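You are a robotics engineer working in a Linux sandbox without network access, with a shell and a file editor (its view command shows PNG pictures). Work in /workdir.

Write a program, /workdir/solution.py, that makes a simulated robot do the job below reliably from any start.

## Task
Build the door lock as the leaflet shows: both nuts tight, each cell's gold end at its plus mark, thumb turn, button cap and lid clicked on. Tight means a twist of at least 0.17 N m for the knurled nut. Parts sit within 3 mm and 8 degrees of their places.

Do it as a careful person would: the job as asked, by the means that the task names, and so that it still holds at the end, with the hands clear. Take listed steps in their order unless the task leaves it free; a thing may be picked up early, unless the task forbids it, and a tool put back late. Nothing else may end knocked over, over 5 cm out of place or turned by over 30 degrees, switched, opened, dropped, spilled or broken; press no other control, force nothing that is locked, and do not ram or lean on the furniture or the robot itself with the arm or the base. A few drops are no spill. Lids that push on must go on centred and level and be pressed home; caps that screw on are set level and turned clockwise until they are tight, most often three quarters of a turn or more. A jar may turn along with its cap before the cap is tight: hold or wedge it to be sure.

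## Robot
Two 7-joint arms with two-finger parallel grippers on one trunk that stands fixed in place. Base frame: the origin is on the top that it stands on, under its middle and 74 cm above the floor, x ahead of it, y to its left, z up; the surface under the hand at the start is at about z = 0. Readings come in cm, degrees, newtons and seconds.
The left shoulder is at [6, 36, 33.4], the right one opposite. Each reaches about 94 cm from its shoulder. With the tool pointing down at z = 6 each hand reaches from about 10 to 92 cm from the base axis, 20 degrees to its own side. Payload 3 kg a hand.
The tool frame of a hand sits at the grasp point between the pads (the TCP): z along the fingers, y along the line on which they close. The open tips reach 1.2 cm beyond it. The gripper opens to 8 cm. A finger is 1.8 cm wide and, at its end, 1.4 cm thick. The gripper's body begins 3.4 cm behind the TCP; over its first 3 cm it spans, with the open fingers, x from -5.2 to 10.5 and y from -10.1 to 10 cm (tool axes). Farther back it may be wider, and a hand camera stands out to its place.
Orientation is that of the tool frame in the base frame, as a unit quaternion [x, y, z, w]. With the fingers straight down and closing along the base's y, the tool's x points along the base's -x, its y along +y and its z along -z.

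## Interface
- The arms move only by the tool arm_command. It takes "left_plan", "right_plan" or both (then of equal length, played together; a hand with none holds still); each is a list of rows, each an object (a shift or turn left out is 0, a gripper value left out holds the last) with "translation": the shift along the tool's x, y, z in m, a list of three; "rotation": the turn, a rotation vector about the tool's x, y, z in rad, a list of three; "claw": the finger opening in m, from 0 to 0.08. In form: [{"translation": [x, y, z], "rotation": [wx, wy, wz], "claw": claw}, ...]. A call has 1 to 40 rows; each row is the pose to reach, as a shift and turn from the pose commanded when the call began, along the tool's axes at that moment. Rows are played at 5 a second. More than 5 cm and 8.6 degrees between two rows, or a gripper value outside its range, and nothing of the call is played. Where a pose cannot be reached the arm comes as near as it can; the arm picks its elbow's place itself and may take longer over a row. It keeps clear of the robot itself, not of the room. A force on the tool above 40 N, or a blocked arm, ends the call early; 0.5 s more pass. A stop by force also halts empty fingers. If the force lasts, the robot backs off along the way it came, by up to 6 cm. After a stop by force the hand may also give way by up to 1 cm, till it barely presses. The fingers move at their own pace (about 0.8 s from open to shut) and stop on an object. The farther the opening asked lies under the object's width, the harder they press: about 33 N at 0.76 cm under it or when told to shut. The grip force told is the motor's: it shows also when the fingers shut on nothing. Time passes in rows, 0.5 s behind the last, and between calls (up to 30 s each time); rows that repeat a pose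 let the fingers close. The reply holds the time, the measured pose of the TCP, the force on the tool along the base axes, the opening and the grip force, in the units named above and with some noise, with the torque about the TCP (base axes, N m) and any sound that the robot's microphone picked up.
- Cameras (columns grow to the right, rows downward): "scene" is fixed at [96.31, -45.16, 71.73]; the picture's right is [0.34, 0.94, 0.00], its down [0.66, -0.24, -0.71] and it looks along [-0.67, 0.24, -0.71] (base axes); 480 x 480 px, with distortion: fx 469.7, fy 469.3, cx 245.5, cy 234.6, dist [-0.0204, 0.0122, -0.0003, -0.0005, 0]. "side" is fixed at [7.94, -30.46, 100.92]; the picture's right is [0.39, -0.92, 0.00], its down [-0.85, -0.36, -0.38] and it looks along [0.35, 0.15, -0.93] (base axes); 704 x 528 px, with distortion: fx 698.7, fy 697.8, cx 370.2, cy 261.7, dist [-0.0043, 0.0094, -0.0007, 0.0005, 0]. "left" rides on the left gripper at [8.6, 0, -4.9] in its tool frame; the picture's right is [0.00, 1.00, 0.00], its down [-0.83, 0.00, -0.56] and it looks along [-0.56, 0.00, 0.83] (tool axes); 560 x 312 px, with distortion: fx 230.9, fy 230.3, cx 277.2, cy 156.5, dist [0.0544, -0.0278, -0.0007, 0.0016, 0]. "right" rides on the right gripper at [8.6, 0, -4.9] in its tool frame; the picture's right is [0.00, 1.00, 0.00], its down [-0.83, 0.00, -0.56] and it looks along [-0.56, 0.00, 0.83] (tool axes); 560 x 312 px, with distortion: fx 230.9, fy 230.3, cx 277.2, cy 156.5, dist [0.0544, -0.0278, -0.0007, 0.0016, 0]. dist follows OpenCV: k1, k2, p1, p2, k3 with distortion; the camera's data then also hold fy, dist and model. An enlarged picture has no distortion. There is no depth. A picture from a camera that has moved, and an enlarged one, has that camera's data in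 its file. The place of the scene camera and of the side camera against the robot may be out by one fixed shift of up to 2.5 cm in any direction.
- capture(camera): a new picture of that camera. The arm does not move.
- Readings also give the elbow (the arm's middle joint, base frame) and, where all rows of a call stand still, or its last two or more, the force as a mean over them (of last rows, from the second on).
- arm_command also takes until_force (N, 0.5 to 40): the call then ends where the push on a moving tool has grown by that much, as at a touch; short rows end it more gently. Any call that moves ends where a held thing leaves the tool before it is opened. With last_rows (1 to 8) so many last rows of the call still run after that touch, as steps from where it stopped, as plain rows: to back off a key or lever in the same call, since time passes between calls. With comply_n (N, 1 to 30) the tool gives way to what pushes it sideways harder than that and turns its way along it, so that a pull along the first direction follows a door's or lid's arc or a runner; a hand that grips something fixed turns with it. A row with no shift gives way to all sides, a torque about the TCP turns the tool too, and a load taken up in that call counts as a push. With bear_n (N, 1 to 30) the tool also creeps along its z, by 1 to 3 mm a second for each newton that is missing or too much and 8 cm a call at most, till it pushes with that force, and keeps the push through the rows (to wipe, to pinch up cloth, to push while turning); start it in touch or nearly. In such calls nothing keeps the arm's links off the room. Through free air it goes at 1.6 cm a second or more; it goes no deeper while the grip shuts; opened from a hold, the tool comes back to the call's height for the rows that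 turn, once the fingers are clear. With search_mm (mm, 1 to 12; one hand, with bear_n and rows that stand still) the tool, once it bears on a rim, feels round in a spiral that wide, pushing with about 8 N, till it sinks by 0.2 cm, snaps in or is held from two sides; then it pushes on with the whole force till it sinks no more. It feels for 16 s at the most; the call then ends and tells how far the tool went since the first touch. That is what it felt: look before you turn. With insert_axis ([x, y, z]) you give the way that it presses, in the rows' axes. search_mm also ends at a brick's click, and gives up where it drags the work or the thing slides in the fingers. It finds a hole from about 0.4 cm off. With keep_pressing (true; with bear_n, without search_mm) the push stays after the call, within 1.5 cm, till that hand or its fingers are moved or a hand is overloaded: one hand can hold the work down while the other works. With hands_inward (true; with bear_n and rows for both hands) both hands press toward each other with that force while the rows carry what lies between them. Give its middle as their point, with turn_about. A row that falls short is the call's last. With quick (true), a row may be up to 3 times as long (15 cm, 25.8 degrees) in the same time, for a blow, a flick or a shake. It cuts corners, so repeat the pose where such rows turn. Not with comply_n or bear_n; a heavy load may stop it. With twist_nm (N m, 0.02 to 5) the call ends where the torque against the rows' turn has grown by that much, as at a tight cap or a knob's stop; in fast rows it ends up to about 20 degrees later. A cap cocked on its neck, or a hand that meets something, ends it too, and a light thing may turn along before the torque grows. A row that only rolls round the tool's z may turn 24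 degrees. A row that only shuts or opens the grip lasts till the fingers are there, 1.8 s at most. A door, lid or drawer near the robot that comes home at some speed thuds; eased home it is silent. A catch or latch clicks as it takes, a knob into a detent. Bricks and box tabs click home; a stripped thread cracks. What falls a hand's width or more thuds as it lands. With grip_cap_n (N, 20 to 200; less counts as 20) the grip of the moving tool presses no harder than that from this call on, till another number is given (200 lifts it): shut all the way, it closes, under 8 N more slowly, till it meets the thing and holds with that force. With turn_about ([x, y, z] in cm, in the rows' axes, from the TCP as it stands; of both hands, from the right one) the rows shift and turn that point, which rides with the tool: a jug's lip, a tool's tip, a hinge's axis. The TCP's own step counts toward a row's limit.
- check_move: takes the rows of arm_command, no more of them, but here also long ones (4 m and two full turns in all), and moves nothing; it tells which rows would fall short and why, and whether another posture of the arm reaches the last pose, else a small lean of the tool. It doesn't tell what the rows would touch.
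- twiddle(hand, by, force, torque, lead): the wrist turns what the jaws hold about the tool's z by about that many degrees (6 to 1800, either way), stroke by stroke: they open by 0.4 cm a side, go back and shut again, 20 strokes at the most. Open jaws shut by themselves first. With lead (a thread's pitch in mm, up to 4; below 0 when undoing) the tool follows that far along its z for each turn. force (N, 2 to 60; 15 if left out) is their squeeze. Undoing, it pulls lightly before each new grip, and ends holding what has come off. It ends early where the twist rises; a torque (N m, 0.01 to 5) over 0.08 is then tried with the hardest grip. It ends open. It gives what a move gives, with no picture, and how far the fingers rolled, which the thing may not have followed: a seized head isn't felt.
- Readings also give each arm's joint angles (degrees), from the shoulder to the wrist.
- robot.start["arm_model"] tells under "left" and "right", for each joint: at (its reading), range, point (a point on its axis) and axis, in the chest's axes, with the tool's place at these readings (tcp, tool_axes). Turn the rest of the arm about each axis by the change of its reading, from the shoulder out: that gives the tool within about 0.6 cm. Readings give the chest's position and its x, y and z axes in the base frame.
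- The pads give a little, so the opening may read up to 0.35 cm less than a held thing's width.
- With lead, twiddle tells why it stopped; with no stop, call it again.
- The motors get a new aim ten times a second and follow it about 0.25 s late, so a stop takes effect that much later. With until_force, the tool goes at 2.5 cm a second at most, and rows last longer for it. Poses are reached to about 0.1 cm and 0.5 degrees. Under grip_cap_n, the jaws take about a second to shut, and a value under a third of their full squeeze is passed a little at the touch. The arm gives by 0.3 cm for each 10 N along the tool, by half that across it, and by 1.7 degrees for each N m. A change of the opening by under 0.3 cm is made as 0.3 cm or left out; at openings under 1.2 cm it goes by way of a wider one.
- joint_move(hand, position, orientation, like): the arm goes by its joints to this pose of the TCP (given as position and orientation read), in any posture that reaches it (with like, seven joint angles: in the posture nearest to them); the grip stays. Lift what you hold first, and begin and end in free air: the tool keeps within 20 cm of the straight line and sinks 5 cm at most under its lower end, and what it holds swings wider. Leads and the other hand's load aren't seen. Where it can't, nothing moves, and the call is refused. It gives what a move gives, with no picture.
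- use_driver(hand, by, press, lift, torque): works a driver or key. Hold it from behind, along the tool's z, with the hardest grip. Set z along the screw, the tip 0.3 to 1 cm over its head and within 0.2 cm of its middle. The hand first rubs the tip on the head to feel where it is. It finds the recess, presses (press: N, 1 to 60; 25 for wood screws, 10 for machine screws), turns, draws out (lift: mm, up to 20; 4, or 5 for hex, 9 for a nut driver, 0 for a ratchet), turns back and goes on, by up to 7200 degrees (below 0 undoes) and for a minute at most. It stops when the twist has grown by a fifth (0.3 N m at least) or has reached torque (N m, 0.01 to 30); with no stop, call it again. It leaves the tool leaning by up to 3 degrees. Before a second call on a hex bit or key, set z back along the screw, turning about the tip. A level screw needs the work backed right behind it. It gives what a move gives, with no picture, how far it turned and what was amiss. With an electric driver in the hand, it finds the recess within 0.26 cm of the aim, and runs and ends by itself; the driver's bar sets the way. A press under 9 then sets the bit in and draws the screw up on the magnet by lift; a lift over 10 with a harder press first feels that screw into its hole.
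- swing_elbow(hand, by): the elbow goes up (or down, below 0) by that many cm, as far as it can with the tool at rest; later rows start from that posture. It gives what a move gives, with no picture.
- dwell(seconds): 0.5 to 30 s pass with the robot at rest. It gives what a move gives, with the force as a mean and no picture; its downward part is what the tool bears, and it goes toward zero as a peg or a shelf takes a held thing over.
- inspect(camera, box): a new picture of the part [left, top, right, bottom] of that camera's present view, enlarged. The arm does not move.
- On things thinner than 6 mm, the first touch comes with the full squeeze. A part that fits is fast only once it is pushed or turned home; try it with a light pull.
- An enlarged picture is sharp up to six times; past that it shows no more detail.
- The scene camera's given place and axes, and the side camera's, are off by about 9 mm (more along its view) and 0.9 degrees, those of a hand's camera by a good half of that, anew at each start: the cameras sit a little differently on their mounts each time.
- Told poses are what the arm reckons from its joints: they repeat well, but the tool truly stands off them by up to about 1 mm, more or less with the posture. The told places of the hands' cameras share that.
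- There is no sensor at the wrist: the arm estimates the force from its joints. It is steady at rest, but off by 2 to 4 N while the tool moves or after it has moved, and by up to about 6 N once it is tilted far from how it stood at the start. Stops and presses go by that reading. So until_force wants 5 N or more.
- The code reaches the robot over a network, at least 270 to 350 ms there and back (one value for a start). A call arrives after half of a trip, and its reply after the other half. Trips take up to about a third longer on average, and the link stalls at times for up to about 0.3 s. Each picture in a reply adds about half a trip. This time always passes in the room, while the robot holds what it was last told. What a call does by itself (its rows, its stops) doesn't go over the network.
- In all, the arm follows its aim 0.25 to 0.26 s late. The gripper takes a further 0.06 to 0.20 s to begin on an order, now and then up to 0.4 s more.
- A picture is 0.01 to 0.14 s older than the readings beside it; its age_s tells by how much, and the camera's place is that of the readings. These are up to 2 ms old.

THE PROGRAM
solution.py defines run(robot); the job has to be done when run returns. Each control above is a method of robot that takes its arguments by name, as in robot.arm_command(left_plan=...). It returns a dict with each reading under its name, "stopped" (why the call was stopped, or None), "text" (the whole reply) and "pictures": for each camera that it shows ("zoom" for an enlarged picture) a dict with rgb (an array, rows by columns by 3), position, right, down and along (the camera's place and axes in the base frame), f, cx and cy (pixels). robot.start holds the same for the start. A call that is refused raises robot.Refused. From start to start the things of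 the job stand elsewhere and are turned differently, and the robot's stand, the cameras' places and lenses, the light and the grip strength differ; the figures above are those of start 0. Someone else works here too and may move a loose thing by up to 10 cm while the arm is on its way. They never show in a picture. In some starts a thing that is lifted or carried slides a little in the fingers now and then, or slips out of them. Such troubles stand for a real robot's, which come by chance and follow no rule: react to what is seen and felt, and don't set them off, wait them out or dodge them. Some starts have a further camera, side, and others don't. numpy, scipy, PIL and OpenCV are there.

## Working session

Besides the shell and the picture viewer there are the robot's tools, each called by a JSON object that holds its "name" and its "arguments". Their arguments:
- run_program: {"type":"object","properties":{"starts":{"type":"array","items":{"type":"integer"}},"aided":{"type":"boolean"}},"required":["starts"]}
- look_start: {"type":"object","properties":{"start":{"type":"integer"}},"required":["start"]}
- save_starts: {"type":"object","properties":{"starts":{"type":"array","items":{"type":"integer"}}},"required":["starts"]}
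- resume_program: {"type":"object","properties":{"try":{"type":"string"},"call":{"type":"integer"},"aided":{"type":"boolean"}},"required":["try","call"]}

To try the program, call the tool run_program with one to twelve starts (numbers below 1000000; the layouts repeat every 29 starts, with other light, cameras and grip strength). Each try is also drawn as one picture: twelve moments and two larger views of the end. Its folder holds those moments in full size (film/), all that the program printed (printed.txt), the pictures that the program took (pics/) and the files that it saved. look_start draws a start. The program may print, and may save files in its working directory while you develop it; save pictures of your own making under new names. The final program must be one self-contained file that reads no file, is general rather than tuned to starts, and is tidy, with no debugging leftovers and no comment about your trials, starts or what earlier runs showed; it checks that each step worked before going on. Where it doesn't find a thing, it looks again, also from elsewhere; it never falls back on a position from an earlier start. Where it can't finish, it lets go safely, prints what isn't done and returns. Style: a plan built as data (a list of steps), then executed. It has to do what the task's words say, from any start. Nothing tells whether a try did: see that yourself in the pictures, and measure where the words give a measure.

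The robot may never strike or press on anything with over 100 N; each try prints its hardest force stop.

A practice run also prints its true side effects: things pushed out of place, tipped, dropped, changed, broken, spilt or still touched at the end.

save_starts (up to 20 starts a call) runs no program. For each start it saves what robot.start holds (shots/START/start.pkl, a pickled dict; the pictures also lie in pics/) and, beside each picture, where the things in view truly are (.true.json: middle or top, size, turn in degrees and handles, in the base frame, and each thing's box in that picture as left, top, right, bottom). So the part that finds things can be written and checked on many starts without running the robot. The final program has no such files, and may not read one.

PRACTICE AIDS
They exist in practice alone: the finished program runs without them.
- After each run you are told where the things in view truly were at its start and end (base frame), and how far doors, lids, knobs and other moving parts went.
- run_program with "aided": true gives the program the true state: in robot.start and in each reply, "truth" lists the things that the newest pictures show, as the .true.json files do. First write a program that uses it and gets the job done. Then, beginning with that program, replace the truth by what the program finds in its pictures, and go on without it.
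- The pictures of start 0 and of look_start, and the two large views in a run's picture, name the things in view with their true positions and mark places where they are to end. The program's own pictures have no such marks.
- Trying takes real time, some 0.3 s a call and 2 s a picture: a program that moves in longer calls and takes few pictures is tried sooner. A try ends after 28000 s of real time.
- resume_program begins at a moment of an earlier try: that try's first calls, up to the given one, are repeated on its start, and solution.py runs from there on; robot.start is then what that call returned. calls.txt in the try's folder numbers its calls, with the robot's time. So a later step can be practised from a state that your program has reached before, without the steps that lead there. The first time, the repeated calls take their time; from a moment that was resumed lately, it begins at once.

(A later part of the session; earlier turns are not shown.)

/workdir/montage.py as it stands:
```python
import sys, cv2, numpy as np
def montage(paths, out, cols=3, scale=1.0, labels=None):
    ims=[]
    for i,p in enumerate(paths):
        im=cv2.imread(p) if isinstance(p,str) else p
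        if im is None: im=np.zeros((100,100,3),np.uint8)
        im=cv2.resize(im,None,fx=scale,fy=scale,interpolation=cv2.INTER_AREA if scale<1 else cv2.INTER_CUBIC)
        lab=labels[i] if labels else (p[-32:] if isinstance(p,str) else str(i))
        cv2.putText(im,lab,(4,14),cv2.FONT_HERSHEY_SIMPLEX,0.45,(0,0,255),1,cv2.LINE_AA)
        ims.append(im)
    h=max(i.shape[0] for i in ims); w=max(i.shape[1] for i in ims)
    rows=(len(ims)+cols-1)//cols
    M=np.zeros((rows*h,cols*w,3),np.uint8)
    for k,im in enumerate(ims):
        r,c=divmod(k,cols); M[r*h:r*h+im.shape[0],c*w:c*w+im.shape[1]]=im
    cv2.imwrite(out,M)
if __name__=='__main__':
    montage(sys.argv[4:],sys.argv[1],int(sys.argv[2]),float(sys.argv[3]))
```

```bash
cd /workdir && ls && wc -l src/*.py && cat build.py && cat exp/dev.py exp/full.py
```

```text
bad0.pkl
bad1.pkl
bad2.pkl
build.py
colours.py
dev.py
ed.py
exp
fh0.pkl
fh1.pkl
fh2.pkl
fitparts.py
fitplate.py
fitplate2.py
fitplate3.py
grab.py
lay.py
lib.py
m9.pkl
mkresume.py
mkset.py
mkset2.py
montage.py
o1.txt
o2.txt
ortho.py
pics
plate0.pkl
plate_cam.pkl
plate_tool.pkl
plates.pkl
probe_rows.pkl
runs
set_close.pkl
set_survey.pkl
shots
show.py
showplan.sh
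solution.py
spots.pkl
src
src_v1
src_v2
src_v3
src_v4
start0
summ.py
t_a.py
t_align.py
t_align2.py
t_an.py
t_an2.py
t_an3.py
t_an4.py
t_an5.py
t_arm.py
t_arm2.py
t_b2.py
t_bad.py
t_base.py
t_bias.py
t_cal.py
t_cal2.py
t_col.py
t_cover.py
t_ex.py
t_fh.py
t_fing.py
t_fing2.py
t_fit.py
t_hist.py
t_id.py
t_leaf.py
t_mount.py
t_one.py
t_park.py
t_plan.py
t_plan2.py
t_plates.py
t_probe.py
t_probe2.py
t_probe3.py
t_rack.py
t_rec.py
t_ref.py
t_rel.py
t_scale.py
t_scale2.py
t_spot.py
t_spot2.py
t_spread.py
t_why.py
t_x.py
t_y.py
trace.txt
truth.py
view
xlib.py
   232 src/a_geom.py
   137 src/b_arm.py
   300 src/c_motion.py
   233 src/d_shapes.py
   316 src/e_vision.py
    74 src/f_bench.py
   249 src/g_carry.py
   218 src/h_look.py
    50 src/i_steps.py
   347 src/j_work.py
  2156 total
"""build.py [extra files...]: solution.py = src/[a-z]_*.py (only those up to letter given by -u) + extra"""
import sys,glob
args=sys.argv[1:]; upto='z'
if args and args[0]=='-u': upto=args[1]; args=args[2:]
files=[f for f in sorted(glob.glob('/workdir/src/?_*.py')) if f.split('/')[-1][0]<=upto]+args
open('/workdir/solution.py','w').write(''.join(open(f).read() for f in files))
print(files)

import pickle, time as _time, traceback
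LOG=[]; NOTE=['']; CALLS=[0]
def said(link): return ' | '.join(l for l in link.readings['text'].split('\n') if not l.startswith(('t:','left_','right_','chest','left joints','right joints')))[:700]
def _f(a):
    if isinstance(a,np.ndarray): return '['+' '.join(f'{x:.2f}' for x in a.ravel())+']'
    return f'{a:.2f}' if isinstance(a,(float,np.floating)) else str(a)
_TR=open('trace.txt','w')
def trace(*a): print(f'{CALLS[0]}:',*map(_f,a),file=_TR,flush=True); NOTE[0]=a[0]
_call=Link.call; SAID=['']
def _logged(self,control,**k):
    CALLS[0]+=1
    try: r=_call(self,control,**k)
    except Refusal as e:
        CALLS[0]-=1; trace('REFUSED',control,str(e)[-70:],np.array(k.get('position',[0.])),np.array(k.get('like',[0.]))); raise
    SAID[0]=said(self)+' '+str({n:r.get(n) for h in HANDS if h+'_plan' in k for n in (h+'_position',h+'_force',h+'_joint angles')})
    if r.get('heard') or r.get('stopped') and 'as much as was asked' not in str(r['stopped']): trace('   >>',control,r.get('heard'),str(r.get('stopped'))[:200])
    for c,p in r.get('pictures',{}).items():
        LOG.append(dict(call=CALLS[0],cam=k.get('camera'),box=k.get('box'),pic=dict(p,rgb=cv2.imencode('.png',p['rgb'])[1]),read={a:b for a,b in self.readings.items() if a not in('pictures','arm_model')},state=STATE()))
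    return r
Link.call=_logged
B=[None]; TALL=[None]
_moved=LEAFLET_STAND.moved
def _mv(T): TALL[0]=T; return _moved(T)
LEAFLET_STAND.moved=_mv
def STATE():
    b=B[0]
    return b and dict(things=[(t.kind.name,t.at.copy(),t.fitted,t.kind.part.lies.index(t.kind)) for t in b.bench.things],mount={h:a.mount.copy() for h,a in b.arms.items()},leaflet=1,tall=TALL[0])
def save(): pickle.dump(LOG,open('log.pkl','wb'))
_KIND={'dead bolt':BOLT,'round buzzer':BUZZER,'worm motor':MOTOR,'large gear':LARGE_GEAR,'small gear':SMALL_GEAR,'circuit board':BOARD,'lock cover':COVER,'teal cell':CELL,'knurled nut':NUT,'thumb turn':TURN,'red button cap':CAP,'battery lid':LID}
def truth_things(robot):
    out={}
    for t in robot.start['truth']:
        if t['name'] in _KIND:
            k=_KIND[t['name']]; z=t['centre'][2]-t['size'][2]/2; T=pose((*t['centre'][:2],z if z>.12 else 0),t['yaw'])
            out[tuple(t['centre'])]=Thing(k,T@shift(-1.12) if k is MOTOR else T)
    return list(out.values())
def true_now(link,kind):
    out=[]
    for t in link.readings.get('truth',[]):
        if _KIND.get(t['name']) is kind.part:
            T=pose(t['centre'],t['yaw'])@shift(z=-t['size'][2]/2); out.append((T@shift(-1.12) if kind is MOTOR else T,t.get('tilt',0)))
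    return out
def truly(link,kind,at):
    c=true_now(link,kind)
    if not c: return ''
    T,tilt=min(c,key=lambda T:norm((T[0]-at)[:3,3])); d=(at-T)[:3,3]
    return f"{'TRUE' if norm(d)<1.2 else 'FALSE'} {_f(d)} {wrap(yaw_of(at)-yaw_of(T),kind.period):.0f} tilt {tilt}"
def _tinit(self,*a): Exception.__init__(self,*a); trace('   !! trouble:',*a,*([SAID[0]] if 'where it was sent' in a[0] or 'met something' in a[0] else []))
Trouble.__init__=_tinit

_run=run
def run(robot):
    c0=_time.process_time()
    for c,p in robot.start['pictures'].items(): LOG.append(dict(call=-1-len(LOG),cam=c,box=None,pic=dict(p,rgb=cv2.imencode('.png',p['rgb'])[1]),read={a:v for a,v in robot.start.items() if a not in('pictures','arm_model')},state=None))
    try: _run(robot)
    except Exception: trace(traceback.format_exc()); print('CRASH',traceback.format_exc()[-300:])
    save(); trace('END cpu',_time.process_time()-c0)
```

```bash
cd /workdir && cat src/a_geom.py src/b_arm.py src/c_motion.py
```

```text
"""Builds the door lock of the leaflet with two arms and their hand cameras.

Lengths are in cm and angles in degrees unless a name says otherwise. A pose is a 4 x 4 matrix.
"""
import itertools
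from contextlib import suppress
from dataclasses import dataclass, replace
from functools import cache, cached_property, partial

import cv2
import numpy as np
from scipy import ndimage
from scipy.spatial import ConvexHull
from scipy.spatial.distance import cdist
from scipy.spatial.transform import Rotation


# ---------------------------------------------------------------- poses

def pose(xyz=(0, 0, 0), yaw=0.0):
    """A shift and a turn about z."""
    c, s = np.cos(np.radians(yaw)), np.sin(np.radians(yaw))
    return np.array([[c, -s, 0, xyz[0]], [s, c, 0, xyz[1]], [0, 0, 1, xyz[2]], [0, 0, 0, 1.0]])


def shift(x=0.0, y=0.0, z=0.0):
    return pose((x, y, z))


def twist(v):
    """The pose given by three shifts and a rotation vector."""
    T = pose(v[:3])
    T[:3, :3] = cv2.Rodrigues(np.radians(np.array(v[3:6], float)))[0]
    return T


def turn(x=0.0, y=0.0, z=0.0):
    return twist([0, 0, 0, x, y, z])


def untwist(T):
    return np.r_[T[:3, 3], Rotation.from_matrix(T[:3, :3]).as_rotvec(degrees=True)]


def inv(T):
    out = np.eye(4)
    out[:3, :3] = T[:3, :3].T
    out[:3, 3] = -T[:3, :3].T @ T[:3, 3]
    return out


def apply(T, points):
    return np.asarray(points, float) @ T[:3, :3].T + T[:3, 3]


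def yaw_of(T):
    return np.degrees(np.arctan2(T[1, 0], T[0, 0]))


def tilt_of(T):
    return np.degrees(np.arccos(np.clip(T[2, 2], -1, 1)))


def wrap(angle, period=360.0):
    return (angle + period / 2) % period - period / 2


def norm(v, axis=-1):
    return np.sqrt(np.sum(np.square(v), axis=axis))


# ---------------------------------------------------------------- shapes

class Solid:
    """A convex piece of one colour. A flat one is a mark on a face that looks along `facing`.

    The outline of a piece that is not `sharp` does not show as a clean edge.
    """

    def __init__(self, points, colour, facing=None, sharp=True):
        self.points = np.array(points, float)
        self.colour, self.sharp = colour, sharp
        self.facing = None if facing is None else np.array(facing, float)
        self._planes = None

    @property
    def planes(self):
        if self._planes is None:
            self._planes = np.unique(ConvexHull(self.points).equations.round(5), axis=0)
        return self._planes

    def moved(self, T):
        facing = None if self.facing is None else T[:3, :3] @ self.facing
        out = Solid(apply(T, self.points), self.colour, facing, self.sharp)
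        if facing is None:
            out._planes = self.planes @ inv(T)
        return out

    def skin(self, spacing):
        """Points on the surface, about `spacing` apart."""
        found = []
        for a, b, c in self.points[ConvexHull(self.points).simplices]:
            n = int(max(norm(b - a), norm(c - a)) / spacing * 1.5) + 1
            u, v = np.nonzero(np.add.outer(np.arange(n + 1), np.arange(n + 1)) <= n)
            found.append(a + np.outer(u / n, b - a) + np.outer(v / n, c - a))
        found = np.vstack(found)
        found = found[np.argsort(-norm(found - self.points.mean(0)))]
        return found[np.unique(np.round(found / spacing), axis=0, return_index=True)[1]]


def circle(x, y, z, r, n=28):
    a = np.arange(n) * 2 * np.pi / n
    r = r * (1 + (np.pi / n) ** 2 / 3)
    return np.c_[x + r * np.cos(a), y + r * np.sin(a), np.full(n, z, float)]


def block(x, y, z, colour, bevel=0.0):
    """A box between the limits x, y and z, with its edges rounded by `bevel`."""
    inner = np.array(list(itertools.product(*[(lo + bevel, hi - bevel) for lo, hi in (x, y, z)])))
    if not bevel:
        return Solid(inner, colour)
    out = np.sign(inner - inner.mean(0))
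    ways = np.array([w for w in itertools.product((0, 1), repeat=3) if any(w)], float)
    ways /= norm(ways)[:, None]
    return Solid((inner[:, None] + bevel * out[:, None] * ways).reshape(-1, 3), colour)


def rod(x, y, z, r, colour, bevel=0.0):
    """An upright cylinder between the heights z, with its top edge cut by `bevel`."""
    rings = [circle(x, y, z[0], r), circle(x, y, z[1] - bevel, r)]
    return Solid(np.vstack(rings + ([circle(x, y, z[1], r - bevel)] if bevel else [])), colour)


def disc(x, y, z, r, colour):
    return Solid(circle(x, y, z, r), colour, (0, 0, 1))


def patch(x, y, z, colour, sharp=True):
    return Solid([(u, v, z) for u in x for v in y], colour, (0, 0, 1), sharp)


def placed(solids, T):
    return [s.moved(T) for s in solids]


def blocked(eye, points, solids):
    """Which of the points are hidden from the eye by any of the solids."""
    rays = points - eye
    lengths = norm(rays)
    hidden = np.zeros(len(points), bool)
    for s in solids:
        if s.facing is not None:
            continue
        middle = s.points.mean(0) - eye
        reach = np.max(norm(s.points - eye - middle))
        near = np.flatnonzero((middle @ middle - (rays @ middle / lengths) ** 2 < reach ** 2) & ~hidden)
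        if len(near):
            rate = rays[near] @ s.planes[:, :3].T
            gap = -(s.planes[:, :3] @ eye + s.planes[:, 3] + 0.008)
            t = gap / np.where(np.abs(rate) < 1e-9, 1e-9, rate)
            enter = np.where(rate < -1e-9, t, 0).max(1)
            hidden[near] = enter < np.where(rate < -1e-9, 1, t).min(1).clip(None, 1)
    return hidden


# ---------------------------------------------------------------- pictures

class Picture:
    """A picture with the model of its camera. `at` is the camera's pose: x right, y down, z ahead.

    A hand's picture also knows the pose of the tool.
    """

    def __init__(self, data):
        self.rgb = data['rgb']
        self.height, self.width = self.rgb.shape[:2]
        self.focal = np.array([data['f'], data.get('fy', data['f'])], float)
        self.centre = np.array([data['cx'], data['cy']], float)
        self.dist = np.array(data.get('dist', np.zeros(5)), float)
        self.told = pose(data['position'])
        axes = np.column_stack([data['right'], data['down'], data['along']])
        self.told[:3, :3] = Rotation.from_matrix(axes).as_matrix()
        self.at, self.tool = self.told, None
        self.shades = {}
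        self.known = np.zeros((self.height, self.width), np.float32)

    @cached_property
    def light(self):
        """The picture in linear light, in which blur leaves an edge in its place."""
        return cv2.GaussianBlur((self.rgb.astype(np.float32) / 255) ** 2.2, (0, 0), 0.7)

    def pixels(self, local):
        """Where points in the camera's own frame show."""
        xy = local[..., :2] / np.maximum(local[..., 2:], 1e-2)
        if self.dist.any():
            k1, k2, p1, p2, _ = self.dist
            x, y = xy[..., 0].clip(-3, 3), xy[..., 1].clip(-3, 3)
            r2 = np.minimum(x * x + y * y, 2.3)
            gain = 1 + k1 * r2 + k2 * r2 * r2
            xy = np.stack([x * gain + 2 * p1 * x * y + p2 * (r2 + 2 * x * x),
                           y * gain + 2 * p2 * x * y + p1 * (r2 + 2 * y * y)], -1)
        return xy * self.focal + self.centre - 0.5

    def project(self, points):
        return self.pixels(apply(inv(self.at), points))

    def inside(self, uv, border=0):
        return np.all((uv >= border) & (uv <= [self.width - 1 - border, self.height - 1 - border]), axis=-1)

    def account_for(self, solids):
        """Marks the pixels that these solids cover as `known`."""
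        for solid in solids:
            local = apply(inv(self.at), solid.points)
            if local[:, 2].min() > 1:
                cv2.fillConvexPoly(self.known, cv2.convexHull(np.rint(self.pixels(local)).astype(np.int32)), 1)

    def on_level(self, uv, z):
        """The points at height z that show at these pixels."""
        K = np.array([[self.focal[0], 0, self.centre[0] - 0.5], [0, self.focal[1], self.centre[1] - 0.5], [0, 0, 1]])
        xy = cv2.undistortPoints(np.array(uv, float).reshape(-1, 1, 2), K, self.dist)[:, 0]
        rays = np.c_[xy, np.ones(len(xy))] @ self.at[:3, :3].T
        return self.at[:3, 3] + rays * ((z - self.at[2, 3]) / np.minimum(rays[:, 2], -1e-3))[:, None]


def tone(light):
    """Brightness with the dark tones spread, for judging contrast."""
    return np.sqrt(255 * light ** (1 / 2.2) + 12)


def sample(image, uv):
    return cv2.remap(image, uv[..., 0].astype(np.float32), uv[..., 1].astype(np.float32), cv2.INTER_LINEAR,
                     borderMode=cv2.BORDER_REPLICATE)


# ---------------------------------------------------------------- the arms
# Joint angles are kept in the right arm's sense; the left arm reads its roll joints the other way.

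HANDS = ('left', 'right')
OTHER = {'left': 'right', 'right': 'left'}
SHOULDER = {'left': np.array([6.0, 36.0, 33.4]), 'right': np.array([6.0, -36.0, 33.4])}
SENSE = {'left': np.array([-1, 1, -1, 1, -1, 1, -1.0]), 'right': np.ones(7)}
MIRROR = {'left': np.array([1, -1, 1.0]), 'right': np.ones(3)}
JOINT_RANGE = np.array([[-164, 164], [-99, 99], [-164, 164], [6, 174], [-164, 164], [-33, 179], [-209, 119.0]])
LIMITS = {h: np.sort(JOINT_RANGE * SENSE[h][:, None], axis=1) for h in HANDS}
LINKS = np.array([[0, 0, 0], [0, 0, 0], [0, 0, 31.6], [8.25, 0, 0], [-8.25, 0, 38.4], [0, 0, 0], [-8.8, 0, 0]])
AXES = (2, 1, 2, 1, 2, 1, 2)
TOOL_LENGTH = 20.7
POINTING_DOWN = turn(y=180)
MOUNT = shift(8.6, 0, -4.9) @ turn(y=-34.2) @ turn(z=90)
TIP = 1.2
EMPTY_HAND = 4.0
CLEAR_HEIGHT = 14.0

# Spheres (x, y, z, radius) that cover each link in its own frame; the last list is in the tool frame.
LINK_SPHERES = [
    [(0, -7.3, 0, 5.8), (0, -3, 0, 5.8), (0, -4, -7, 5.6), (0, -1, -12.5, 5.6), (0, 0, -17, 5.8)],
    [(0, 7.3, 0, 5.8), (0, 3, 0, 5.8), (0, 4, 7, 5.6), (0, 1, 12.5, 5.6), (0, 0, 17, 5.8)],
    [(0, 0, -10, 5.8), (3, 2, -4.5, 5.8), (8.25, 6, 0, 5.5), (8.25, 2, 0, 5.7)],
    [(0, -2, 0, 5.7), (0, -6, 0, 5.5), (-5.2, -2, 4.5, 5.8), (-8.25, 0, 10, 5.8)],
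    [(0, 0, -23, 5.8), (0, 3, -18.5, 5.3), (0, 6.5, -14, 3.8), (0, 8.3, -10, 3.5), (0, 9.3, -6, 3.7),
     (0, 8.3, 0, 5), (0, 4.5, 0, 5.2)],
    [(0, -0.8, 0, 5.2), (-4.5, 0, -0.5, 5.2), (-8.8, 0, -4, 5), (-8.8, 0, 1, 5)],
    [(0, 0, -13, 5.1), (0, -6, -12.3, 3.4), (0, 0, -7, 3.5), (0, 4, -6.7, 3.3), (0, -4, -6.7, 3.3),
     (0, 7.2, -6.3, 3.1), (0, -7.2, -6.3, 3.1), (0, 7.2, -9.5, 3.1), (0, -7.2, -9.5, 3.1),
     (-3, 0, -6, 2.3), (-3, 0, -9, 2.3), (5.3, 0, -8, 1.5), (8.5, 0, -5.9, 2.3)],
]
SPHERE_LINK = np.concatenate([[k] * len(s) for k, s in enumerate(LINK_SPHERES)])
SPHERES = np.vstack(LINK_SPHERES)
SPHERES[SPHERE_LINK == 6, 2] += TOOL_LENGTH
FOOT_SPHERES = np.array([(0, 0, 10, 5.9), (0.3, 0, 3, 7.2), (-6, 0, 5, 7.5), (-3, 5, -1, 5), (-3, -5, -1, 5),
                         (-10.5, 4.5, 0, 5.8), (-10.5, -4.5, 0, 5.8)])
# The robot keeps a margin between its arms, and stays out of a cylinder (radius, height) round each foot.
OWN_MARGIN = 2.2
FOOT_ZONE = (10.1, 13.9)
MAST_SPHERES = np.array([(0, 0, 2.5, 5.6), (3, 0, 9.5, 4.4), (-2, 0, 9.5, 4.4), (-7, 0, 9.5, 4.4)]
                        + [(0.23 * (12 - z), 0, z, 2.8) for z in np.arange(14, 76, 3.5)] + [(-17, 0, 85, 13)])
STAND_SPHERES = np.vstack([MAST_SPHERES] + [FOOT_SPHERES + [*SHOULDER[h][:2], 0, 0] for h in HANDS])


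def rotations(axis, angles):
    """Rotation matrices about y (axis 1) or z (axis 2)."""
    c, s = np.cos(np.radians(angles)), np.sin(np.radians(angles))
    R = np.zeros(np.shape(angles) + (3, 3))
    i, j = (2, 0) if axis == 1 else (0, 1)
    R[..., axis, axis], R[..., i, i], R[..., j, j], R[..., j, i], R[..., i, j] = 1, c, c, s, -s
    return R


def link_frames(hand, q):
    """Axes (n, 7, 3, 3) and origins (n, 7, 3) of the links for postures q (n, 7)."""
    R, p = np.eye(3), np.tile(SHOULDER[hand], (len(q), 1))
    axes, origins = [], []
    for k in range(7):
        p = p + R @ LINKS[k]
        R = R @ rotations(AXES[k], q[:, k])
        axes.append(R)
        origins.append(p)
    return np.stack(axes, 1), np.stack(origins, 1)


def tool_pose(hand, q):
    R, p = link_frames(hand, np.array([q]))
    T = pose(p[0, 6] + TOOL_LENGTH * R[0, 6, :, 2])
    T[:3, :3] = R[0, 6]
    return T


def tool_points(hand, q):
    R, p = link_frames(hand, q)
    return p[:, 6] + TOOL_LENGTH * R[:, 6, :, 2]


def tool_at(xyz, yaw=0.0, lean=0.0):
    """The tool pointing down, camera behind it as seen along `yaw`, tips leant toward the camera's side."""
    return pose(xyz, yaw) @ POINTING_DOWN @ turn(y=lean)


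def postures(hand, T, step=4.0):
    """All postures that give this tool pose, for rolls of the last joint `step` apart."""
    q7 = np.tile(np.arange(*LIMITS[hand][6], step), 2)
    branch = np.repeat([1, -1], len(q7) // 2)
    R6 = T[:3, :3] @ rotations(2, -q7)
    back = SHOULDER[hand] - (apply(T, [0, 0, -TOOL_LENGTH]) - R6 @ LINKS[6])
    upper, fore = LINKS[2] + LINKS[3], LINKS[4]
    with np.errstate(invalid='ignore'):
        bend = np.arccos((norm(back) ** 2 - upper @ upper - fore @ fore) / (2 * norm(upper) * norm(fore)))
        q4 = np.degrees(bend + np.arctan2(upper[0], upper[2]) - np.arctan2(fore[0], fore[2]))
        v4 = -(rotations(1, -q4) @ upper + fore)
        v6 = np.einsum('nji,nj->ni', R6, back)
        q6 = np.degrees(branch * np.arccos(v4[:, 2] / np.hypot(v6[:, 0], v6[:, 2])) - np.arctan2(v6[:, 0], v6[:, 2]))
    v5 = np.einsum('nij,nj->ni', rotations(1, q6), v6)
    q5 = np.degrees(np.arctan2(0, v4[:, 0]) - np.arctan2(v5[:, 1], v5[:, 0]))
    R3 = R6 @ rotations(1, -q6) @ rotations(2, -q5) @ rotations(1, -q4)
    q1 = np.degrees(np.arctan2(R3[:, 1, 2], R3[:, 0, 2]))
    q2 = np.degrees(np.arccos(R3[:, 2, 2].clip(-1, 1)))
    q3 = np.degrees(np.arctan2(R3[:, 2, 1], -R3[:, 2, 0]))
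    q = np.vstack([np.c_[wrap(np.c_[q1 + flip, sign * q2, q3 + flip, q4, q5, q6]), q7]
                   for sign, flip in ((1, 0), (-1, 180))])
    return q[limit_room(hand, q) > 0]


def limit_room(hand, q):
    return np.minimum(q - LIMITS[hand][:, 0], LIMITS[hand][:, 1] - q).min(-1)


def follow(hand, q, T, steps=4):
    """The postures through which the least joint motion takes the tool straight to T."""
    start = tool_pose(hand, q)
    path = [np.array(q, float)]
    for k in range(1, steps + 1):
        goal, q = between(start, T, k / steps), path[-1].copy()
        for _ in range(3):
            R, p = (a[0] for a in link_frames(hand, q[None]))
            tcp = p[6] + TOOL_LENGTH * R[6, :, 2]
            axes = R[np.arange(7), :, AXES]
            J = np.c_[np.cross(axes, tcp - p), 30 * axes].T
            miss = np.r_[goal[:3, 3] - tcp, 30 * cv2.Rodrigues(goal[:3, :3] @ R[6].T)[0][:, 0]]
            q += np.degrees(J.T @ np.linalg.solve(J @ J.T + 0.01 * np.eye(6), miss))
        path.append(q)


def between(A, B, share):
    return A @ twist(untwist(inv(A) @ B) * share)


def sphere_centres(hand, q):
    R, p = link_frames(hand, q)
    return np.einsum('nkij,kj->nki', R[:, SPHERE_LINK], SPHERES[:, :3] * MIRROR[hand]) + p[:, SPHERE_LINK]


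# ---------------------------------------------------------------- moving clear of things

class Trouble(Exception):
    """A step did not work; the program may try it again."""


class Impasse(Exception):
    """The job cannot be brought any further."""


class Refusal(Trouble):
    """The robot would not do a call."""


SELF_PAIRS = np.array([(i, j) for i, j in itertools.combinations(range(len(SPHERES)), 2)
                       if SPHERE_LINK[j] - SPHERE_LINK[i] >= 4
                       or SPHERE_LINK[i] == 4 and SPHERE_LINK[j] == 6 and SPHERES[i, 2] < -5])
GENTLE = 0.6
JOINT_WEIGHT = np.array([1, 1, 1, 1, 0.6, 0.6, 0.35])
FOLDS = ((-44, 140), (-30, 125), (-35, 105), (-20, 85), (-25, 75))


def folded(way, shoulder, elbow):
    """An arm drawn in toward its own foot, with the tool pointing down."""
    return np.array([way, shoulder, 0, elbow, 0, 180 - shoulder - elbow, 0.0])


class Room:
    """What the links must keep clear of: the robot itself, the table, walls and tall things.

    The robot stops short of itself unasked, so where there is no other way that margin may be cut by `daring`.
    """

    def __init__(self):
        self.walls = np.zeros((0, 4))
        self.tall, self.daring = [], 0.0
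        self.posture, self.parked = {}, {}
        self.refused = {hand: [] for hand in HANDS}
        self.random = np.random.default_rng(0)

    def furnish(self, base, stand):
        """Sets the walls behind and beside the work, and a place for each arm to wait that is far from the work."""
        feet = apply(inv(base), list(SHOULDER.values()))[:, 0]
        back = apply(inv(base), stand.points.mean(0))[1] + 4
        self.walls = np.array([(0, -1, 0, back), (1, 0, 0, max(64, 14 - feet.min())),
                               (-1, 0, 0, max(64, 14 + feet.max()))]) @ inv(base)
        self.tall = [stand]
        places = [*itertools.product(range(-40, 41, 16), range(-20, 21, 10)), *itertools.product((-9, 0, 9), (-4, 4))]
        tools = [base @ tool_at((x, y, 5), yaw) for x, y in places for yaw in range(0, 360, 90)]
        self.parked = {}
        self.parked = {hand: self.waiting_posture(hand, base, tools) for hand in HANDS}

    def waiting_posture(self, hand, base, tools):
        """The folded posture that is least in the way of the other arm at these tool poses, and easy to swing to."""
        theirs = np.vstack([self.choices(OTHER[hand], T)[0][:1] for T in tools])
        centres = sphere_centres(OTHER[hand], theirs).reshape(-1, 3)
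        toward = np.degrees(np.arctan2(*(base[:3, 3] - SHOULDER[hand])[1::-1]))

        def cost(q):
            gaps = cdist(centres, sphere_centres(hand, q[None])[0]).reshape(len(theirs), -1).min(1)
            cramped = max(0, 3 - self.clearance(hand, np.linspace(np.r_[toward, q[1:]], q, 16), {}).min())
            overhead = max(0, 55 - norm((tool_pose(hand, q) - base)[:2, 3]))
            return abs(q[0] - toward) / 30 - q[3] / 25 + 8 * np.clip(26 - gaps, 0, 14).mean() + 3 * cramped + overhead / 6

        return min((folded(way, *bend) for way in range(-150, 151, 15) for bend in FOLDS), key=cost)

    def clearance(self, hand, q, others, load=0.0):
        """The least gap of each posture, with the other arm as in `others` and a ball of radius `load` in hand."""
        centres, radii, links = sphere_centres(hand, q), SPHERES[:, 3], SPHERE_LINK
        i, j = SELF_PAIRS.T
        own = [norm(centres[:, i] - centres[:, j]) - radii[i] - radii[j] - np.where(links[i] < 2, OWN_MARGIN, -0.5)]
        gaps = [centres[..., 2] - radii + np.where(links < 6, -4.5, 2)]
        for shoulder in SHOULDER.values():
            outer = centres[:, links >= 2]
            beyond = np.stack([norm((outer - shoulder)[..., :2]), outer[..., 2]], -1) - FOOT_ZONE
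            own.append(norm(beyond.clip(0)) + beyond.max(-1).clip(None, 0) - radii[links >= 2])
        if load:
            centres = np.concatenate([centres, tool_points(hand, q)[:, None]], 1)
            radii, links = np.r_[radii, load], np.r_[links, 6]
        fixed = STAND_SPHERES
        if OTHER[hand] in others:
            other = sphere_centres(OTHER[hand], others[OTHER[hand]][None])[0]
            fixed = np.vstack([fixed, np.c_[other, SPHERES[:, 3] + OWN_MARGIN]])
        outer = links >= 2
        apart = cdist(centres[:, outer].reshape(-1, 3), fixed[:, :3]) - fixed[:, 3]
        own.append(apart.min(1).reshape(len(q), -1) - radii[outer])
        gaps += [centres[:, outer] @ wall[:3] + wall[3] - radii[outer] for wall in self.walls]
        gaps += [(centres @ s.planes[:, :3].T + s.planes[:, 3]).max(-1) - radii for s in self.tall]
        return np.minimum(np.hstack(own).min(1) + self.daring, np.hstack(gaps).min(1))

    def hides(self, eye, points, hand=None):
        """Which points the robot hides from an eye, not counting the hand that carries the eye."""
        balls = np.vstack([STAND_SPHERES] + [np.c_[sphere_centres(h, self.posture[h][None])[0], SPHERES[:, 3]]
                                             [(SPHERE_LINK < 6) | (h != hand)] for h in HANDS])
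        rays, centres = points - eye, balls[:, :3] - eye
        share = (rays @ centres.T / norm(rays)[:, None] ** 2).clip(0, 1)
        return (norm(share[..., None] * rays[:, None] - centres) < balls[:, 3]).any(1)

    def strain(self, hand, q):
        """How awkward each posture is, or how like one that the robot refused; infinite where it is not free."""
        spare, gap = limit_room(hand, q), self.clearance(hand, q, self.parked)
        cost = ((q[:, 2] / 50) ** 2 + (q[:, 4] / 60) ** 2 + 25 / spare.clip(1) + 6 / gap.clip(0.5, 8)
                + (np.minimum(q[:, 3] - 60, 0) / 15) ** 2
                + sum(8 * np.exp(-(norm((q - refused)[:, :6]) / 40) ** 2) for refused in self.refused[hand]))
        return np.where((spare > 7) & (gap > 0.7), cost, np.inf)

    def choices(self, hand, T):
        """Free postures for a tool pose with their costs, the most comfortable first."""
        q = postures(hand, T)
        q = q[(limit_room(hand, q) > 13) & (np.abs(q[:, 2]) < 100) & (np.abs(q[:, 4]) < 120) & (q[:, 3] > 35)]
        cost = self.strain(hand, q) if len(q) else np.zeros(0)
        order = np.argsort(cost)[:np.isfinite(cost).sum()]
        return q[order], cost[order]

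    def route(self, hand, start, goal, load):
        """Postures through which straight joint moves lead to the goal, well above the work."""
        ends = np.array([start, goal])
        at_ends = self.clearance(hand, ends, self.posture, load) - 0.3
        floor = min(CLEAR_HEIGHT + 2, tool_points(hand, ends)[:, 2].min()) - 1.5

        def free(a, b):
            q = np.linspace(a, b, 2 + int(np.abs(JOINT_WEIGHT * (b - a)).max() / 2))
            level = link_frames(hand, q)[0][:, 6, 2, 2].max() < -0.2
            need = (at_ends + (cdist(q * JOINT_WEIGHT, ends * JOINT_WEIGHT) - 15).clip(0) / 15).min(1).clip(None, 2.5)
            return (level and tool_points(hand, q)[:, 2].min() > floor
                    and np.all(self.clearance(hand, q, self.posture, load) > need))

        if free(start, goal):
            return [goal]
        trees = [[[start]], [[goal]]]
        for attempt in range(2500):
            aim = self.random.normal(start + self.random.random() * (goal - start), (15 + attempt / 25) * JOINT_WEIGHT)
            aim = aim.clip(LIMITS[hand][:, 0] + 14, LIMITS[hand][:, 1] - 14)
            grown = []
            for tree in trees:
                path = min(tree, key=lambda p: norm(JOINT_WEIGHT * (p[-1] - aim)))
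                for share in (1.0, 0.3):
                    step = path[-1] + share * (aim - path[-1])
                    if free(path[-1], step):
                        tree.append(path + [step])
                        grown += [tree[-1]] * (share == 1)
                        break
            if len(grown) == 2:
                path, short = grown[0] + grown[1][-2::-1], [start]
                while len(path) > 1:
                    path = path[next((k for k in range(len(path) - 1, 1, -1) if free(path[0], path[k])), 1):]
                    short.append(path[0])
                return short[1:]
        raise Trouble(f'no free way for the {hand} arm')

    def lowered(self, hand, q, height, load):
        """A posture like this one with the tool down at a height, if that is free."""
        T = tool_pose(hand, q)
        way = follow(hand, q, shift(z=min(0, height - T[2, 3])) @ T)
        free = (limit_room(hand, way) > 13) & (self.clearance(hand, way, self.posture, load) > 2.5)
        return way[max(0, [*free, False].index(False) - 1)]


class Arm:
    """One arm with its hand and camera. `load` is how far what it holds stands out from the grasp point."""

    def __init__(self, name, link, room):
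        self.name, self.link, self.room = name, link, room
        self.lens = Picture(link.robot.start['pictures'][name])
        self.mount = np.eye(4)
        self.load = 0.0
        self.aim = self.at

    def reading(self, key):
        return np.array(self.link.readings[f'{self.name}_{key}'], float)

    @property
    def at(self):
        T = pose(self.reading('position'))
        T[:3, :3] = Rotation.from_quat(self.reading('orientation')).as_matrix()
        return T

    @property
    def q(self):
        return self.reading('joint angles') * SENSE[self.name]

    @property
    def width(self):
        return float(self.reading('gripper_width'))

    def can_reach(self, goal):
        return self.room.strain(self.name, follow(self.name, self.q, goal)[1:]).max() < np.inf

    def play(self, rows, **options):
        return self.link.call('arm_command', **{f'{self.name}_plan': rows}, **options)

    def path(self, poses, **options):
        """Goes through poses, one a row. With until_force or twist_nm it tells whether it was stopped."""
        moves = [untwist(inv(self.aim) @ T) for T in poses]
        stopped = self.play([{'translation': (move[:3] / 100).tolist(), 'rotation': np.radians(move[3:]).tolist()}
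                             for move in moves], **options)['stopped']
        astray = norm(untwist(inv(poses[-1]) @ self.at) / [1, 1, 1, 5, 5, 5]) > 0.7
        self.aim = self.at if stopped or astray else poses[-1]
        if astray and not stopped:
            self.room.refused[self.name].append(self.q)
        if stopped and not options or astray and not stopped:
            raise Trouble(f'the {self.name} hand did not get where it was sent')
        return bool(stopped)

    def line(self, goal, pace=GENTLE, **options):
        """Goes straight, `pace` cm a row."""
        move = untwist(inv(self.aim) @ goal)
        count = int(np.clip(np.ceil(max(norm(move[:3]) / pace, norm(move[3:]) / 7)), 1, 40))
        return self.path([between(self.aim, goal, k / count) for k in range(1, count + 1)], **options)

    def roll(self, angle):
        """Turns the hand quickly about its own axis."""
        count = int(abs(angle) / 23) + 1
        self.path([self.aim @ turn(z=angle * k / count) for k in range(1, count + 1)])

    def grip(self, opening, **options):
        if self.play([{'claw': float(np.clip(opening, 0, 8)) / 100}], **options)['stopped']:
            self.aim = self.at
        return self.width

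    def release(self, opening):
        """Opens the fingers, and wider for as long as they still clamp something."""
        for wider in opening + np.array([0, 0.4, 0.8]):
            if self.grip(wider) < wider - 0.15 or self.reading('grip_force') < 8:
                break

    def travel(self, goal):
        """Goes by the joints to a posture on a way that is clear, and level if the hand holds something.

        The robot finds its own way past a piece that it refuses.
        """
        corners, pieces = [self.q, *self.room.route(self.name, self.q, goal, self.load or EMPTY_HAND)], []
        for start, end in zip(corners, corners[1:]):
            way = tool_points(self.name, np.linspace(start, end, 9))
            bow = norm(way - np.linspace(way[0], way[-1], 9)).max()
            count = 1 + int(max(np.sqrt(bow / (1.5 if self.load else 5)), np.abs(JOINT_WEIGHT * (end - start)).max() / 70))
            pieces.extend(np.linspace(start, end, count + 1)[1:])
        height = tool_points(self.name, np.array([self.q, goal]))[:, 2].max()
        for q in pieces[:-1]:
            with suppress(Refusal):
                self.swing(self.room.lowered(self.name, q, height, self.load) if self.load else q)
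        try:
            self.swing(goal)
        except Refusal:
            self.room.refused[self.name].append(goal)
            raise

    def swing(self, q):
        T = tool_pose(self.name, q)
        stopped = self.link.call('joint_move', hand=self.name, position=T[:3, 3].tolist(),
                                 orientation=Rotation.from_matrix(T[:3, :3]).as_quat().tolist(),
                                 like=(q * SENSE[self.name]).tolist())['stopped']
        self.aim = T
        if stopped or norm((self.at - T)[:3, 3]) > 2:
            self.aim = self.at
            raise Trouble(f'the {self.name} arm was stopped on its way')

    def picture(self, box=None):
        if box is None:
            data = self.link.call('capture', camera=self.name)['pictures'][self.name]
        else:
            data = self.link.call('inspect', camera=self.name, box=[int(round(b)) for b in box])['pictures']['zoom']
        picture = Picture(data)
        picture.tool = picture.told @ inv(MOUNT)
        picture.tool[:3, 3] = self.reading('position')
        picture.at = picture.tool @ MOUNT @ self.mount
        return picture

    def close_up(self, points, most=4.0):
        """A picture enlarged to just hold these points."""
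        self.lens.at = self.at @ MOUNT @ self.mount
        size = np.array([self.lens.width, self.lens.height])
        uv = self.lens.project(points).clip(0, size)
        half = size / 2 * np.clip(np.max((np.ptp(uv, axis=0) + 16) / size), 1 / most, 1)
        middle = np.clip((uv.min(0) + uv.max(0)) / 2, half, size - half)
        return self.picture(np.r_[middle - half, middle + half])


class Link:
    """The robot, with its newest readings and the number of clicks that it has heard."""

    def __init__(self, robot, room):
        self.robot, self.room, self.readings, self.clicks = robot, room, {}, 0
        self.note(robot.start)

    def note(self, reply):
        self.readings.update(reply)
        for hand in HANDS:
            self.room.posture[hand] = np.array(self.readings[f'{hand}_joint angles'], float) * SENSE[hand]

    def call(self, control, **arguments):
        try:
            reply = getattr(self.robot, control)(**arguments)
        except self.robot.Refused as refusal:
            raise Refusal(f'{control} was refused: {refusal}') from None
        self.note(reply)
        self.clicks += 'snap' in str(reply.get('heard'))
        return reply
```

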